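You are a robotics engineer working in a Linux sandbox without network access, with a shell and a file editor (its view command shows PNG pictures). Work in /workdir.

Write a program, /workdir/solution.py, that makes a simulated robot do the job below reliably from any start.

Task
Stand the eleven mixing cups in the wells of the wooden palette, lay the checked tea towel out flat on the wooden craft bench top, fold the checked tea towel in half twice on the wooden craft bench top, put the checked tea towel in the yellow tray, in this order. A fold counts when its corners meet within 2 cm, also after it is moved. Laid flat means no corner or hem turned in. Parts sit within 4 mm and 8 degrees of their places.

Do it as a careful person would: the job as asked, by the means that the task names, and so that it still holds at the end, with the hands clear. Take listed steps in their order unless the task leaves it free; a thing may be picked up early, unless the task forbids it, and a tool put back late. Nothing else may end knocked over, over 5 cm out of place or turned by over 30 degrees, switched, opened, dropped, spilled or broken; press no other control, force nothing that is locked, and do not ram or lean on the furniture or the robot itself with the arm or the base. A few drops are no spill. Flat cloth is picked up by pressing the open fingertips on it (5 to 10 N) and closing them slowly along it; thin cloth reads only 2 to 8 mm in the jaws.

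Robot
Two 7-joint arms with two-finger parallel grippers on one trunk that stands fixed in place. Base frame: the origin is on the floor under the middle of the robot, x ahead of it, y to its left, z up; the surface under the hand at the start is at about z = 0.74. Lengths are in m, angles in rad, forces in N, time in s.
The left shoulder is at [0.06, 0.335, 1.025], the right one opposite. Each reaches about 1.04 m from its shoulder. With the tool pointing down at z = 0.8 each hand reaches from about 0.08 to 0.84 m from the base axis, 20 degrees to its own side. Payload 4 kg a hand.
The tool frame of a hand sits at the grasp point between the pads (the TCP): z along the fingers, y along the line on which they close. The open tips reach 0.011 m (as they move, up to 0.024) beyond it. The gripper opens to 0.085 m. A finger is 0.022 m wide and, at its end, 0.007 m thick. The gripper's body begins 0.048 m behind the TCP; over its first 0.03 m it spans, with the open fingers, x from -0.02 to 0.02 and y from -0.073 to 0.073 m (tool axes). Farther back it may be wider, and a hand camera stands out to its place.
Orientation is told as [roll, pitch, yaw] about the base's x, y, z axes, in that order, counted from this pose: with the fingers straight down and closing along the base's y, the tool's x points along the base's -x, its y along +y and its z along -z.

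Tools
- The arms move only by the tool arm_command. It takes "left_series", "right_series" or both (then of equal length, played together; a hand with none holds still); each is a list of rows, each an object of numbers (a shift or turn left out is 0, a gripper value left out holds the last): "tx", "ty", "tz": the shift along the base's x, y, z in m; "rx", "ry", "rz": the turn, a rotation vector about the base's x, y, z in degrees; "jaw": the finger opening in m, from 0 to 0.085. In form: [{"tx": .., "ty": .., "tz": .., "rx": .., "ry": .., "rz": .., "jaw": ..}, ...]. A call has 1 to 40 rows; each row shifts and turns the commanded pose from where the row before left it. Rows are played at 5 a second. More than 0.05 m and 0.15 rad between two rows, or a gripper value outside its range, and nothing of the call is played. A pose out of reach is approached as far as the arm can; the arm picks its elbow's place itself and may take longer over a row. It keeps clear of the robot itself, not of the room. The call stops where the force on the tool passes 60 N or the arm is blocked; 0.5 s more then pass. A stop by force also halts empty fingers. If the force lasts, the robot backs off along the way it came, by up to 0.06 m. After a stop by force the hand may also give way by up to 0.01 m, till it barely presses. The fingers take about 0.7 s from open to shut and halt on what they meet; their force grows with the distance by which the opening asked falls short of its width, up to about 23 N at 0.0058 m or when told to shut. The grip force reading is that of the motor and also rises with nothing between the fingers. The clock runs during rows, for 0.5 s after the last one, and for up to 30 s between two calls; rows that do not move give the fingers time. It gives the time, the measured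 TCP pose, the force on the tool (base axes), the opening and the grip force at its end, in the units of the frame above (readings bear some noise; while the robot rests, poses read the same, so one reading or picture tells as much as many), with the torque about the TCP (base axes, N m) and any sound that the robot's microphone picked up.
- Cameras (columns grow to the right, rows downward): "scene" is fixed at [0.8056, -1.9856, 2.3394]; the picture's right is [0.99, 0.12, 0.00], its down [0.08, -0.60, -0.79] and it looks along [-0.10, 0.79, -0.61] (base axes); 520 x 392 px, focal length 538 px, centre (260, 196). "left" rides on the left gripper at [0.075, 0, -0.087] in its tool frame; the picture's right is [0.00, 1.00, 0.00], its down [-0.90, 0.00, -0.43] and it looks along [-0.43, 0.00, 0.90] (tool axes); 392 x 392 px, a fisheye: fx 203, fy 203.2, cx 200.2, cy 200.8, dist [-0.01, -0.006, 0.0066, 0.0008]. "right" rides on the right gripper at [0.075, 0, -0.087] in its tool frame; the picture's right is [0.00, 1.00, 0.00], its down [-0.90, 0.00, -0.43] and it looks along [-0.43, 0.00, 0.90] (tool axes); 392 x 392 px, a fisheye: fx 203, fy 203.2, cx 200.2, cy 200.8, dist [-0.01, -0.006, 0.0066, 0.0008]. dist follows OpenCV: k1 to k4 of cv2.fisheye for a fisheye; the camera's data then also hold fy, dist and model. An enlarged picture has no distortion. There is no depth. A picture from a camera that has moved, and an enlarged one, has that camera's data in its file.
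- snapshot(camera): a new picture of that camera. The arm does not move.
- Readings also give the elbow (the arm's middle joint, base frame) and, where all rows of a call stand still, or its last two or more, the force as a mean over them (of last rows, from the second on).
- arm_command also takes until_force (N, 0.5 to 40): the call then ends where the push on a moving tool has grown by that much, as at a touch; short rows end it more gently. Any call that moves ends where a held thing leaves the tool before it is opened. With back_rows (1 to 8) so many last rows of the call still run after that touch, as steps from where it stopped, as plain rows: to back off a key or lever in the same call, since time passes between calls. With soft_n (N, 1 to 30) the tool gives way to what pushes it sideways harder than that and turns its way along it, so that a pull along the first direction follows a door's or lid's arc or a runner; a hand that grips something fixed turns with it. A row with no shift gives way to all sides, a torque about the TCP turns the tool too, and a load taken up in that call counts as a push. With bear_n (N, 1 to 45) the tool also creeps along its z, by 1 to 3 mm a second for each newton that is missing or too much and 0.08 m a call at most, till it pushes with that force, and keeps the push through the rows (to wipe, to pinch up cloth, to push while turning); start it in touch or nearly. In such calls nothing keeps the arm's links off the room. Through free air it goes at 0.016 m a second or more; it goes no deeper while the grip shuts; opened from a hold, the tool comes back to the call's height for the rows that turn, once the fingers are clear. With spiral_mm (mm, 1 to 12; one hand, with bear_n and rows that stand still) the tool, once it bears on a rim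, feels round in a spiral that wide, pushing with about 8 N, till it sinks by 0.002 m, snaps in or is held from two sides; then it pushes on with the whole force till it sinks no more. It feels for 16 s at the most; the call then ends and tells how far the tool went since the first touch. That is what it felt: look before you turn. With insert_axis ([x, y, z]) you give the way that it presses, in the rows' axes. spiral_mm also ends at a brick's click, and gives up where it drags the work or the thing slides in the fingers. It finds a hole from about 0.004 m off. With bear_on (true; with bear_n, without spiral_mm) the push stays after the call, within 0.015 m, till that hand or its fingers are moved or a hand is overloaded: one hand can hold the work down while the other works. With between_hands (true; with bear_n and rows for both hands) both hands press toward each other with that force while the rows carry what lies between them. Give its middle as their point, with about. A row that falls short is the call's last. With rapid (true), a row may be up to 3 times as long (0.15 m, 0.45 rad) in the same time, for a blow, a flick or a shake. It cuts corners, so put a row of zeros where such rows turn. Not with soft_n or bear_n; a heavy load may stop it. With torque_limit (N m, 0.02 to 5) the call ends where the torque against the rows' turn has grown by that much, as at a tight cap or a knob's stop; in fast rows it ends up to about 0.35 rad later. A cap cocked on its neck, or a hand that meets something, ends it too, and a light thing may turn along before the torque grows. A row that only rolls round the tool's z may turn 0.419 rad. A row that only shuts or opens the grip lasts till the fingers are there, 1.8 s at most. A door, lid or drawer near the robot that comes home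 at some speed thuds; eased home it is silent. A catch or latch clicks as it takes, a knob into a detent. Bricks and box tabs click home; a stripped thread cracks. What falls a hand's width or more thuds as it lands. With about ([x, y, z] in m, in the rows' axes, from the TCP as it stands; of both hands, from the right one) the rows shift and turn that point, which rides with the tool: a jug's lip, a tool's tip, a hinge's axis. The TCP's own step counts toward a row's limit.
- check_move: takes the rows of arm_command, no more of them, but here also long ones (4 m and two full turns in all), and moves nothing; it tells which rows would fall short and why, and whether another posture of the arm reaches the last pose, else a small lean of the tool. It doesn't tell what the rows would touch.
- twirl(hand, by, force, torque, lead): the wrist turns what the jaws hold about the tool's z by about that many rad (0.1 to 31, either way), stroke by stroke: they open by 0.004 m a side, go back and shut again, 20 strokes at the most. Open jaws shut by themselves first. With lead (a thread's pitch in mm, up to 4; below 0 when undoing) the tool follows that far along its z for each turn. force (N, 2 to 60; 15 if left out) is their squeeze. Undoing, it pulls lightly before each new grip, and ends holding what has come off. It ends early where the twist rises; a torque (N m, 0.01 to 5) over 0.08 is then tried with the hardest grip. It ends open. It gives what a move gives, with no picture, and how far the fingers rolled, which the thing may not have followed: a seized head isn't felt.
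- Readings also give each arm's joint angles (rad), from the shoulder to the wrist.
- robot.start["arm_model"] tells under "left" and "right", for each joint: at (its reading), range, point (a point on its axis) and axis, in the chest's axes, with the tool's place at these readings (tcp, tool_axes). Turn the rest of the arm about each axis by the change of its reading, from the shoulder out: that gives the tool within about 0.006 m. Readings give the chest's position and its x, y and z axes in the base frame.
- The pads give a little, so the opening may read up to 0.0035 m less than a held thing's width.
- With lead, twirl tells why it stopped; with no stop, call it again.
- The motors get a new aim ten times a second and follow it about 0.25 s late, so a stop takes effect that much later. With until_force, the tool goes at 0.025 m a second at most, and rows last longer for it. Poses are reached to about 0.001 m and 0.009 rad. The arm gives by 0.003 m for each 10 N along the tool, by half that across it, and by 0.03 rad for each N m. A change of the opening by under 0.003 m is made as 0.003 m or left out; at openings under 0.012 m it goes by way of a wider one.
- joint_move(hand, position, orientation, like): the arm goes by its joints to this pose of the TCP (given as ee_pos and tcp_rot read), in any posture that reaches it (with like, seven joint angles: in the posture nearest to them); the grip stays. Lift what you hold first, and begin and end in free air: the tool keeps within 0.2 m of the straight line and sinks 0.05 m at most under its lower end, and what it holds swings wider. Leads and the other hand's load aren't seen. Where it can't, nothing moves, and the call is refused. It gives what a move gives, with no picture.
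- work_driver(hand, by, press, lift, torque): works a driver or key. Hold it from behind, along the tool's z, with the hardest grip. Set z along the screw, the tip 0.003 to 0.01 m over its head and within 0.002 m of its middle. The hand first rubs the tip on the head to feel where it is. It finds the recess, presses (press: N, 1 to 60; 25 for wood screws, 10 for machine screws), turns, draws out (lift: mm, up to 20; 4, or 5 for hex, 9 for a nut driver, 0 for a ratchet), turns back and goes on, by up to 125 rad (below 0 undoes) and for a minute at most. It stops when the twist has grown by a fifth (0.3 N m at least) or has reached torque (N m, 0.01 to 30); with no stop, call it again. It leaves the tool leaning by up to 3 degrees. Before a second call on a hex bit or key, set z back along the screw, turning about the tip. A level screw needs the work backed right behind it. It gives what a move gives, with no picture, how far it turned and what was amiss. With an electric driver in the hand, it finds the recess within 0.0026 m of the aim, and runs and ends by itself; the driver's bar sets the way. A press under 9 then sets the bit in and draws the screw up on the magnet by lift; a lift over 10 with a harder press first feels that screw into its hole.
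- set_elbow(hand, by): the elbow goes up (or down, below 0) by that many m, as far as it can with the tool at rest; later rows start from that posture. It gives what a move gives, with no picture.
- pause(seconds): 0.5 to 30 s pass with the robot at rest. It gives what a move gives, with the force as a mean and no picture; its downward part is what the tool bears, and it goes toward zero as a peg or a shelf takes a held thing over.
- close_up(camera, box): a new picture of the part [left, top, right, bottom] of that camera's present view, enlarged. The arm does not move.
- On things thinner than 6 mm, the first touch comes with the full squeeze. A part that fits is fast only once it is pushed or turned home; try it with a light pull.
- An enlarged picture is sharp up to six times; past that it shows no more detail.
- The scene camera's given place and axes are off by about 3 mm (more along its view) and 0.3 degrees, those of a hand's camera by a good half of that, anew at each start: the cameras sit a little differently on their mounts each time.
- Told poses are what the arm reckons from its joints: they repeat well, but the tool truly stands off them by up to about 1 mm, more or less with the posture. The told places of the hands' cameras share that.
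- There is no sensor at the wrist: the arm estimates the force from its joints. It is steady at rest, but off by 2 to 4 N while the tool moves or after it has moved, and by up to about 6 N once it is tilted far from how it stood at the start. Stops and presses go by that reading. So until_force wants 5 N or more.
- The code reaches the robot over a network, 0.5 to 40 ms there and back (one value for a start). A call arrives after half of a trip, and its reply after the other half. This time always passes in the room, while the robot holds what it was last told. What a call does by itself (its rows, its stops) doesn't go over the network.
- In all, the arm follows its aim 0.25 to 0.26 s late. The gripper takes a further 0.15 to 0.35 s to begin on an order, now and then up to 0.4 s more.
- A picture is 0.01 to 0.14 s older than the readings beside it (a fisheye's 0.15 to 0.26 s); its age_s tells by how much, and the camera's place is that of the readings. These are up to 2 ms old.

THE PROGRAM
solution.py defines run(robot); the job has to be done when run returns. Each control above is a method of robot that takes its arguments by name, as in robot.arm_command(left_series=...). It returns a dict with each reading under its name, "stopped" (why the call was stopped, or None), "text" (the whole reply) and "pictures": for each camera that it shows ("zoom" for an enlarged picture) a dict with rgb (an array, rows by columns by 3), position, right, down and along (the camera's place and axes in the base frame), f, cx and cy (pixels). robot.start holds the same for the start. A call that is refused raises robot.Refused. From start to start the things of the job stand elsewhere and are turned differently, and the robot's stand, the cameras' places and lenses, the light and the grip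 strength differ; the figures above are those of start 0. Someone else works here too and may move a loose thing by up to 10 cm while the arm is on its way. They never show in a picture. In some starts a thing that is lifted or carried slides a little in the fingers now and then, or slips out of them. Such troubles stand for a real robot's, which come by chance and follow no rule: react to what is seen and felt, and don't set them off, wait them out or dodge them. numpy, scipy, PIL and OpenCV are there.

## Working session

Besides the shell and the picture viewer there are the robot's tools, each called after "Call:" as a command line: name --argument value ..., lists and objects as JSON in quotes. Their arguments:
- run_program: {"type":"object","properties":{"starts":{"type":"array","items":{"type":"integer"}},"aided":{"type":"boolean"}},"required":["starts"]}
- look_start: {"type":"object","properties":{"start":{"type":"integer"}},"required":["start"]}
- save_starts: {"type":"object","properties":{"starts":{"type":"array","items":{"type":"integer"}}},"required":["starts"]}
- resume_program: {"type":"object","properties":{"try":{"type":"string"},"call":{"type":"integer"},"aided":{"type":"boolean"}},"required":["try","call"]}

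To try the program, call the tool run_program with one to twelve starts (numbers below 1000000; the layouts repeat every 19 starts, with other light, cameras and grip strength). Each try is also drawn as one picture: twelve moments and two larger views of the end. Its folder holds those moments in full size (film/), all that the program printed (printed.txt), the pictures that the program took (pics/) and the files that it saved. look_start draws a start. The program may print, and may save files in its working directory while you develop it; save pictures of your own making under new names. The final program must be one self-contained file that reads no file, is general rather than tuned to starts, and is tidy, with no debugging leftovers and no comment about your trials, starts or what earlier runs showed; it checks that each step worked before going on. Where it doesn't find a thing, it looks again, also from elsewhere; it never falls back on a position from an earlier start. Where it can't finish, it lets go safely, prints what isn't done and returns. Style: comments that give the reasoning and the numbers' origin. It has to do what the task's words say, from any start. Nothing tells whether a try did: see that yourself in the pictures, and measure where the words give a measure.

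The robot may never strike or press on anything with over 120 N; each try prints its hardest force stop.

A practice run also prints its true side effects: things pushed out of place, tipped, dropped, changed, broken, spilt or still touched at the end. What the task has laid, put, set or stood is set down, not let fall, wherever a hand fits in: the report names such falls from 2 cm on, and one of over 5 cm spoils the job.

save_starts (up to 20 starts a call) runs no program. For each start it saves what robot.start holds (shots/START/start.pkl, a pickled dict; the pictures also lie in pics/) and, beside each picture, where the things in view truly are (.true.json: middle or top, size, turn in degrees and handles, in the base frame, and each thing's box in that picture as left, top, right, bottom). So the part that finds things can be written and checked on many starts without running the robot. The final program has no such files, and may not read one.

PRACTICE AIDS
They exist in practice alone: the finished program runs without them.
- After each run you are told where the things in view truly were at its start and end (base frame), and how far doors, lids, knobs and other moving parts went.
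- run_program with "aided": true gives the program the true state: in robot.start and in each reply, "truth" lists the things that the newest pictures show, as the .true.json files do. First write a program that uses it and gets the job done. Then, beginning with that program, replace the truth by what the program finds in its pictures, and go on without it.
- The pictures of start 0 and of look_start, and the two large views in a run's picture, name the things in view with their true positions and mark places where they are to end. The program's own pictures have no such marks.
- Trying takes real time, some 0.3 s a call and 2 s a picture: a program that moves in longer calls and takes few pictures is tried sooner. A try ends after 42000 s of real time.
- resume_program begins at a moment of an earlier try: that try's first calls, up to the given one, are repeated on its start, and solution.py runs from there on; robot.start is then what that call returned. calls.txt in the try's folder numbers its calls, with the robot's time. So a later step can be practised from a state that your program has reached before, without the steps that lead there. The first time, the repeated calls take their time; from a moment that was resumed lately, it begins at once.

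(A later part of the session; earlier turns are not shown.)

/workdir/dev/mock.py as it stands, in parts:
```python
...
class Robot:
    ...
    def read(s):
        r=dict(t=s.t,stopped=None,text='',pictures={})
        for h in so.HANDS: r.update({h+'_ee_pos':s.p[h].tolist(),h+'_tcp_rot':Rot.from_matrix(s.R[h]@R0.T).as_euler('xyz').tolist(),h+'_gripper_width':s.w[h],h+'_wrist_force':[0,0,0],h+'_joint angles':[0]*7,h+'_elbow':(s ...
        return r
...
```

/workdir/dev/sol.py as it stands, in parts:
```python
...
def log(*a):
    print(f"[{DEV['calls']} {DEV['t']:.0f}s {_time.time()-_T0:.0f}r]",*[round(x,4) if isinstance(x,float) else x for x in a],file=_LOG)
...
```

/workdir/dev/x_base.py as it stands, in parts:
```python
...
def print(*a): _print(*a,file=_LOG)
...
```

```bash
cd /workdir && cat > dev/t_origin.py <<'E'
import sys,glob,re,numpy as np
T=lambda l:np.array(eval(re.search(r'\[\[.*\]\]',l).group()))*1000
R=[]
for d in sorted(glob.glob('/workdir/runs/0[1-9]*_start*')):
    try: L=open(d+'/log.txt').read().splitlines()
    except: continue
    C=None; kind=''; H=[[] for _ in range(4)]; Z=[]; first=True; n=0
    for l in L:
        if 'TRUE  [' in l:
            C=T(l); op=float(l.split(']]')[1].split()[0])
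            if first and op>0.45 and not n: break
            first=False
            if op>=0.93: Z=C[:,2]-741; HH=[list(h) for h in H]
        if '== unravel' in l: kind='T'
        if '== by hem' in l: kind='H'; fl=re.findall(r'\((0\.\d+), (0\.\d+)\)',l)
        if '== smooth' in l: kind='s'
        if 'pinched' in l and C is not None:
            P=np.array(re.findall(r"', array\(\[ *(-?[\d.]+) *, *(-?[\d.]+) *\]",l),float)*1000
            for k,p in enumerate(P):
                kk=kind if kind!='H' or len(fl)<2 or float(fl[k][1])>0 else 'h'
                for c in range(4):
                    dist=np.linalg.norm(C[c,:2]-p)
                    if dist<75: H[c].append((kk,round(dist)))
            if kind=='T': kind='t'
            n+=1
        if 'FLAT' in l or '== fold' in l: break
    if len(Z) and n:
        for c in range(4): R.append((d[14:17],d[-3:],c,Z[c],HH[c]))
print(len(R), 'tall',sum(r[3]>=7 for r in R))
for r in R:
    if r[3]>=7: print(r[0],r[1],r[2],round(r[3]),' '.join(f'{k}{v}' for k,v in r[4]))
for kinds in ('T','t','h','H','Tth'):
  for lo,hi in ((0,20),(20,30),(30,40),(40,45),(45,50),(50,55),(55,60),(60,75)):
    S=[r[3] for r in R if any(k in kinds for k,v in r[4]) and lo<=min(v for k,v in r[4] if k in kinds)<hi]
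    if S: print(kinds,lo,hi,len(S),'tall %.2f'%np.mean(np.array(S)>=7),'raised %.2f'%np.mean(np.array(S)>=3))
S=[r[3] for r in R if not any(k in 'Tth' for k,v in r[4])]; print('none',len(S),np.mean(np.array(S)>=7))
E
python3 dev/t_origin.py
```

```text
328 tall 31
010 t10 0 10 H35
010 t10 3 9 T23 H28 H29
010 t12 1 10 t29 h22 H52
012 185 3 10 T15
012 t21 1 10 t30 H43 H15
012 225 0 9 H23
012 245 3 12 T18
012 t39 3 9 T17 H32
016 331 3 18 T19 H18
016 492 3 9 T20
027 624 3 10 T66 t42
036 646 1 15 T18 t74 t50
036 648 0 11 T72 H48 H27 H44
036 654 2 8 t52
036 659 3 7 T75
061 666 2 7 t49
061 667 1 12 t43 H66 T48 h50 t41 h41
061 671 1 9 
061 673 2 8 T29 t46 H47
061 673 3 12 T36 T39 H18
061 674 0 7 H44
061 674 1 9 t46 h41
061 676 3 16 T70 H40
074 704 0 8 T59 t56 H45
074 704 1 9 h25 H33
074 706 1 14 T42 T19 T62 h53 H45
074 707 1 8 T51 h41
074 707 3 11 T74
074 712 2 7 t46 H52 H45
074 712 3 8 T71 H35
074 714 2 8 H36
T 0 20 14 tall 0.43 raised 0.64
T 20 30 19 tall 0.16 raised 0.42
T 30 40 7 tall 0.14 raised 0.43
T 40 45 12 tall 0.00 raised 0.17
T 45 50 11 tall 0.09 raised 0.27
T 50 55 6 tall 0.17 raised 0.33
T 55 60 5 tall 0.20 raised 0.40
T 60 75 40 tall 0.12 raised 0.28
t 0 20 4 tall 0.00 raised 0.25
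t 20 30 9 tall 0.11 raised 0.33
t 30 40 18 tall 0.06 raised 0.11
t 40 45 33 tall 0.06 raised 0.27
t 45 50 13 tall 0.31 raised 0.46
t 50 55 9 tall 0.22 raised 0.33
t 55 60 19 tall 0.05 raised 0.26
t 60 75 14 tall 0.00 raised 0.07
h 0 20 1 tall 0.00 raised 0.00
h 20 30 6 tall 0.33 raised 0.67
h 30 40 14 tall 0.00 raised 0.07
h 40 45 14 tall 0.21 raised 0.29
h 45 50 5 tall 0.00 raised 0.40
h 50 55 12 tall 0.08 raised 0.17
h 55 60 1 tall 0.00 raised 1.00
h 60 75 1 tall 0.00 raised 0.00
H 0 20 12 tall 0.25 raised 0.33
H 20 30 25 tall 0.12 raised 0.20
H 30 40 61 tall 0.08 raised 0.21
H 40 45 26 tall 0.08 raised 0.27
H 45 50 67 tall 0.06 raised 0.19
H 50 55 5 tall 0.20 raised 0.40
H 55 60 2 tall 0.00 raised 0.00
H 60 75 9 tall 0.11 raised 0.22
Tth 0 20 18 tall 0.33 raised 0.56
Tth 20 30 31 tall 0.16 raised 0.42
Tth 30 40 30 tall 0.07 raised 0.13
Tth 40 45 42 tall 0.10 raised 0.31
Tth 45 50 18 tall 0.11 raised 0.28
Tth 50 55 13 tall 0.08 raised 0.23
Tth 55 60 12 tall 0.08 raised 0.42
Tth 60 75 41 tall 0.10 raised 0.20
none 122 0.040983606557377046
```

```bash
cd /workdir && cat dev/t_tips.py; python3 dev/t_tips.py 074 | cut -c1-900
```

```text
import sys,re,glob,numpy as np
def TRUE(l):
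    return np.array(eval(re.search(r'\[\[.*\]\]',l).group(0)))*1000
for run in sys.argv[1:]:
  for d in sorted(glob.glob(f'/workdir/runs/{run}_start*')):
    L=open(d+'/log.txt').read().splitlines()
    out=[]; prev=None; ops=[]; grips=None; first=True
    for i,l in enumerate(L):
        if '] look' in l and i+1<len(L) and 'TRUE' in L[i+1]:
            C=TRUE(L[i+1]); sh=float(L[i+1].split()[-2])
            D=np.linalg.norm(C[:,None,:2]-C[:,:2],axis=-1)
            shear=(D[0,2]**2-D[1,3]**2)/4/293
            held=''
            if grips is not None and prev is not None:
                held=''.join(str(int(np.argmin(np.linalg.norm(prev[:,:2]-g,axis=1)))) for g in grips)
            out.append(f"{'+'.join(ops)}{held}>{sh:.2f}"+(f"({' '.join('%d'%z for z in C[:,2]-741)}|{shear:.0f})" if sh>0.9 else ''))
            prev=C; ops=[]; grips=None
        m=re.search(r'== (by hem|smooth|edge|press|unravel|short|fold 1)',l)
        if m:
            ops.append({'by hem':'H','smooth':'s','edge':'E','press':'p','unravel':'U','short':'S','fold 1':'FOLD'}[m.group(1)])
            if m.group(1)=='by hem' and '(0.04, 0.052), (0.04, 0.052)' not in l: ops[-1]='h'
            if ops[-1]=='FOLD': out.append('FOLD'); break
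        if 'pinched' in l and ops and ops[-1] in 'Hh':
            grips=np.array([[float(a),float(b)] for a,b in re.findall(r"', array\(\[\s*(-?[\d.]+)\s*,\s*(-?[\d.]+)\s*\]\)",l)])*1000
    print(d[-3:],' '.join(out))
703 >0.30 U>0.31 U>0.31 >0.54 H10>0.84 s>1.00(1 0 0 0|-2) FOLD
704 >0.29 U>0.30 U>0.30 U>0.43 >0.56 h31>0.79 s>0.94(0 0 2 0|25) H32>0.88 s>0.98(0 0 0 0|22) s>1.00(0 0 0 0|22) H+E32>0.81 s>0.82 H01>0.90 s>0.97(8 12 0 1|11) p>0.97(8 9 0 1|6) s>0.98(8 9 0 1|5) s>0.98(8 9 0 1|8) FOLD
705 >0.28 U>0.26 >0.46 h03>0.82 s>0.95(0 0 0 0|40) H12>0.87 s>0.97(1 0 0 0|39) s>0.98(1 0 0 0|38) H32>0.86 s>1.00(0 2 0 0|35) s>0.98(0 0 0 0|33) H+E30>0.91(0 0 0 0|10) s>1.00(1 0 0 0|4) FOLD
706 >0.31 U>0.21 S>0.27 U>0.26 >0.32 U>0.26 >0.30 U>0.25 S>0.29 U>0.37 >0.45 H32>0.59 h01>0.33 U>0.36 >0.56 h23>0.73 s>0.88 H30>0.85 s>0.98(4 0 4 5|32) H+E32>0.81 s>0.97(5 0 10 11|12) s>0.97(4 0 7 11|17) H+E01>0.84 s>0.86 H32>0.84 s>0.98(0 14 1 0|14) FOLD
707 >0.31 U>0.32 U>0.32 U>0.33 >0.55 U>0.26 >0.43 h21>0.84 s>0.96(1 8 0 11|-4) FOLD
708 >0.28 U>0.23 >0.43 U>0.35 >0.56 h10>0.82 s>0.94(5 10 0 0|12) H23>0.87 s>0.96(5 5 3 0|2) FOLD
709 >0.29 U>0.31 >0.60 H32>0.55 H32>0.53 h32>0.70 H03>0.87 s>0.98(0 0 0 0|11) FOLD
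710 >0.30 U>0.22 S>0.31 U>0.37 >0.46 U>0.34 >0.56 H10>0.83 s>0.96(6 0 0 1|36) s>0.97(5 0 0 1|25) H+E23>0.90 s>0.99(4 0 0 0|1) FOLD
711 >0.32 U>0.28 >0.47 h10>0.45 U>0.43 U>0.25 >0.56 H23>0.90 s>1.00(0 0 0 1|2) FOLD
712 >0.32 U>0.34 >0.53 U>0.41 >0.55 H21>0.77 h01>0.89 s>0.91(0 0 2 9|15) H32>0.84 s>1.00(0 0 7 10|10) p>1.00(0 0 7 8|3) FOLD
713 >0.32 U>0.23 U>0.30 >0.46 H10>0.62 U>0.29 >0.72 s>0.93(0 0 0 0|23) H23>0.86 s>0.98(0 0 0 0|7) FOLD
714 >0.31 U>0.31 >0.49 h10>0.59 s>0.74 h10>0.66 s>0.77 H23>0.68 s>0.84 H03>0.91(0 0 11 0|3) s>0.99(0 0 8 1|-2) FOLD
```

```bash
cd /workdir && sed -i "s/if ops\[-1\]=='FOLD': out.append('FOLD'); break/if ops[-1]=='FOLD': out.append('\\\\n      FOLD'); ops=[]/" dev/t_tips.py && python3 dev/t_tips.py 074 | cut -c1-700 | grep -v "^      FOLD >0.9\|^      FOLD *$"
```

```text
703 >0.30 U>0.31 U>0.31 >0.54 H10>0.84 s>1.00(1 0 0 0|-2) 
      FOLD >0.51 >0.26 >0.26 >0.26 >0.26 >0.25 U>0.26 U>0.30 >0.31 H31>0.42 H30>0.38 H30>0.47 h30>0.32 U>0.20 >0.35 U>0.25 >0.52 h10>0.40 U>0.39 U>0.29 >0.62 H12>0.85 s>0.96(2 0 1 11|31) p+p>0.97(2 0 1 7|20) 
      FOLD >0.50 >0.50 H13>0.88 s>0.98(6 0 0 11|13) 
      FOLD >0.51 >0.26 >0.26 U>0.19 S>0.20 U>0.39 >0.54 U>0.37 >0.57 U>0.39 >0.56 U>0.31 >0.41
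704 >0.29 U>0.30 U>0.30 U>0.43 >0.56 h31>0.79 s>0.94(0 0 2 0|25) H32>0.88 s>0.98(0 0 0 0|22) s>1.00(0 0 0 0|22) H+E32>0.81 s>0.82 H01>0.90 s>0.97(8 12 0 1|11) p>0.97(8 9 0 1|6) s>0.98(8 9 0 1|5) s>0.98(8 9 0 1|8) 
      FOLD >0.50 >0.27 >0.27 U>0.34 >0.31 U>0.22 >0.59 h10>0.87 s>0.97(1 0 0 5|-5) s>0.99(2 0 0 5|-1) s>0.99(0 0 0 4|-3) 
      FOLD >0.50 >0.26 >0.26 >0.26 >0.26 >0.26 U>0.26 U>0.26 U>0.18 S>0.32 U>0.27 >0.27 U>0.35 >0.65 s>0.82 H10>0.87 s>0.99(3 0 9 0|14) s>0.98(2 0 10 0|14) H+E10>0.77 s>0.83 H23>0.87 s>0.98(7 3 2 10|10) 
      FOLD >0.51 >0.51 H31>0.49 U>0.25 >0.50 h01>0.75 s>0.83 H01>0.84 s>0.99(6 12 0 11|12) 
      FOLD >0.50 >0.50
705 >0.28 U>0.26 >0.46 h03>0.82 s>0.95(0 0 0 0|40) H12>0.87 s>0.97(1 0 0 0|39) s>0.98(1 0 0 0|38) H32>0.86 s>1.00(0 2 0 0|35) s>0.98(0 0 0 0|33) H+E30>0.91(0 0 0 0|10) s>1.00(1 0 0 0|4) 
      FOLD >0.50 >0.25 >0.25 >0.26 >0.26 >0.26 U>0.26 U>0.26 U>0.33 >0.50 U>0.41 >0.55 h30>0.63 H32>0.77 U>0.34 >0.53 U>0.22 >0.42 U>0.32 >0.42 h23>0.80 U>0.30 >0.51 h13>0.51 U>0.39 >0.47 U>0.27 >0.30 U>0.26 >0.45 U>0.26 >0.30 U>0.37 >0.53
706 >0.31 U>0.21 S>0.27 U>0.26 >0.32 U>0.26 >0.30 U>0.25 S>0.29 U>0.37 >0.45 H32>0.59 h01>0.33 U>0.36 >0.56 h23>0.73 s>0.88 H30>0.85 s>0.98(4 0 4 5|32) H+E32>0.81 s>0.97(5 0 10 11|12) s>0.97(4 0 7 11|17) H+E01>0.84 s>0.86 H32>0.84 s>0.98(0 14 1 0|14) 
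      FOLD >0.51 >0.26 >0.26 U>0.20 S>0.28 U>0.46 >0.52 h32>0.76 s>0.83 h01>0.81 s>0.93(1 0 0 0|37) H32>0.90 s>0.98(1 13 0 1|26) p>0.98(1 13 0 3|22) s>0.98(1 13 0 3|22) H+E32>0.87 s>0.87 H01>0.88 s>0.98(11 0 4 4|-2) s>0.98(11 0 4 4|-3) H+E01>0.81 s>0.81 H32>0.86 s>0.98(2 13 0 1|14) 
      FOLD >0.50 >0.25 >0.25 >0.26 >0.26
707 >0.31 U>0.32 U>0.32 U>0.33 >0.55 U>0.26 >0.43 h21>0.84 s>0.96(1 8 0 11|-4) 
      FOLD >0.50 >0.25 >0.25 >0.26 >0.26 U>0.14 S>0.20 U>0.26 >0.37 U>0.22 >0.40 U>0.42 U>0.48 >0.52 h21>0.81 H01>0.80 U>0.37 >0.55 U>0.32 >0.51 U>0.24 >0.48 H21>0.85 s>0.95(4 13 0 18|33) H+E23>0.86 s>0.96(5 13 0 11|14) s>0.96(5 13 0 11|14) p>0.96(5 13 0 11|17) H+E23>0.88 s>0.96(5 13 0 9|14) p>0.99(5 14 0 9|14) s>0.97(5 14 0 11|11) 
708 >0.28 U>0.23 >0.43 U>0.35 >0.56 h10>0.82 s>0.94(5 10 0 0|12) H23>0.87 s>0.96(5 5 3 0|2) 
      FOLD >0.50 >0.23 >0.23 U>0.20 S>0.35 U>0.43 >0.47 h10>0.85 s>0.95(0 0 0 12|17) s>0.96(0 0 0 12|12) p>0.96(0 0 0 12|15) s>0.96(0 0 0 12|20) 
      FOLD >0.51 >0.51 H13>0.45 h13>0.43 U>0.47 >0.52 h21>0.71 h23>0.86 s>0.96(0 0 0 12|38) s>0.97(0 0 0 12|38) p>0.97(0 0 0 10|31) H+E23>0.87 s>0.98(0 0 0 16|9) 
      FOLD >0.50 >0.26 >0.26 U>0.16 S>0.20 U>0.13 S>0.18 U>0.14 S>0.25 U>0.26 S>0.26 U>0.29 S>0.29 U>0.41 >0.55 U>0.38 >0.49 U>0.30 >0.51
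709 >0.29 U>0.31 >0.60 H32>0.55 H32>0.53 h32>0.70 H03>0.87 s>0.98(0 0 0 0|11) 
      FOLD >0.51 >0.26 >0.26 U>0.15 S>0.22 U>0.30 >0.29 U>0.44 >0.35 h23>0.26 U>0.25 U>0.24 >0.36 h23>0.54 h20>0.47 U>0.29 >0.31 U>0.34 >0.51 U>0.37 >0.51 U>0.32 >0.46 U>0.29 >0.44 U>0.28 >0.46 U>0.32 >0.32 U>0.25 >0.28 U>0.29 >0.52
710 >0.30 U>0.22 S>0.31 U>0.37 >0.46 U>0.34 >0.56 H10>0.83 s>0.96(6 0 0 1|36) s>0.97(5 0 0 1|25) H+E23>0.90 s>0.99(4 0 0 0|1) 
      FOLD >0.51 >0.25 >0.25 U>0.36 >0.67 s>0.68 H20>0.85 s>0.98(0 0 10 0|1) 
      FOLD >0.50 >0.27 >0.27 U>0.26 U>0.17 S>0.24 U>0.36 >0.53 h10>0.83 s>0.95(0 3 0 3|15) s>0.97(0 2 0 2|14) s>0.95(0 3 0 2|20) 
      FOLD >0.50 >0.50 H13>0.90 s>0.97(0 5 0 3|13) 
      FOLD >0.51 >0.26 >0.26 >0.25 >0.25
711 >0.32 U>0.28 >0.47 h10>0.45 U>0.43 U>0.25 >0.56 H23>0.90 s>1.00(0 0 0 1|2) 
      FOLD >0.50 >0.25 >0.25 U>0.13 S>0.19 U>0.31 >0.36 U>0.43 >0.53 U>0.40 >0.54 U>0.20 >0.38 U>0.23 >0.29 U>0.26 >0.47 h32>0.83 s>0.96(0 0 6 13|3) p>0.96(0 0 6 13|5) s>0.97(0 0 5 13|5) H+E01>0.85 s>0.98(0 0 2 11|2) p>0.98(0 0 2 11|1) s>0.99(0 0 1 11|6) H+E21>0.80 s>0.82 H30>0.85 s>0.99(7 13 2 0|11) p>0.99(7 9 2 0|3) 
      FOLD >0.50 >0.26 >0.26 >0.26 >0.26
712 >0.32 U>0.34 >0.53 U>0.41 >0.55 H21>0.77 h01>0.89 s>0.91(0 0 2 9|15) H32>0.84 s>1.00(0 0 7 10|10) p>1.00(0 0 7 8|3) 
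      FOLD >0.51 >0.26 >0.26 U>0.25 U>0.18 S>0.21 U>0.52 >0.55 H32>0.70 U>0.37 >0.63 H02>0.87 s>0.98(0 1 7 9|-4) 
      FOLD >0.51 >0.26 >0.26 U>0.26 >0.24 U>0.22 >0.38 h02>0.42 h02>0.40 h32>0.39 U>0.25 >0.37 U>0.31 >0.55 H21>0.89 s>0.98(3 0 2 9|10) s>0.98(1 0 3 9|10) H+E01>0.85 s>0.98(0 0 0 9|28) s>0.97(0 0 0 9|28) p>0.97(0 0 0 9|28) H+E32>0.79 s>0.82 H01>0.89 s>0.98(9 12 5 0|12) 
      FOLD >0.50 >0.27 >0.27
713 >0.32 U>0.23 U>0.30 >0.46 H10>0.62 U>0.29 >0.72 s>0.93(0 0 0 0|23) H23>0.86 s>0.98(0 0 0 0|7) 
      FOLD >0.51 >0.26 >0.26 >0.27 >0.26 >0.26 U>0.19 S>0.32 U>0.40 >0.47 U>0.43 >0.56 H03>0.88 s>0.99(0 1 0 1|6) 
      FOLD >0.51 >0.26 >0.26 >0.26 >0.26 >0.26 U>0.19 S>0.26 U>0.25 >0.26 U>0.20 >0.31 U>0.22 >0.53 U>0.52 U>0.41 >0.53 h10>0.92(0 8 0 0|-1) s>0.98(0 2 0 0|-5) p>0.98(0 2 0 0|-6) s>0.98(0 2 0 0|-4) H+E23>0.86 s>0.98(0 2 0 0|-1) s>0.98(0 1 0 0|-3) s>0.99(0 4 0 0|-1) 
      FOLD >0.51 >0.26 >0.26 >0.26 >0.27
714 >0.31 U>0.31 >0.49 h10>0.59 s>0.74 h10>0.66 s>0.77 H23>0.68 s>0.84 H03>0.91(0 0 11 0|3) s>0.99(0 0 8 1|-2) 
      FOLD >0.50 >0.26 >0.26 >0.27 >0.27 >0.27 U>0.27 U>0.27 U>0.27 U>0.17 S>0.25 U>0.37 >0.53 h01>0.47 H12>0.46 U>0.46 U>0.26 >0.50 U>0.52 U>0.32 >0.46 U>0.33 >0.45 U>0.32 >0.44 U>0.22 >0.41 U>0.25 >0.43 U>0.30 >0.53 U>0.40 >0.44 U>0.39 >0.46 U>0.27 >0.44
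```

```bash
cd /workdir && ls && wc -l src/*
```

```text
dev
log.txt
pics
runs
shots
solution.py
src
src_bak10
src_bak11
src_bak12
src_bak13
src_bak14
src_bak15
src_bak16
src_bak17
src_bak18
src_bak19
src_bak20
src_bak8
src_bak9
start0
view
    77 src/p0_head.py
   243 src/p1_arms.py
   158 src/p2_views.py
   139 src/p3_bench.py
   188 src/p4_cups_seen.py
   277 src/p5_cups_job.py
   320 src/p6_towel_seen.py
   419 src/p7_towel_hands.py
   429 src/p8_towel_job.py
   144 src/p9_run.py
  2394 total
```

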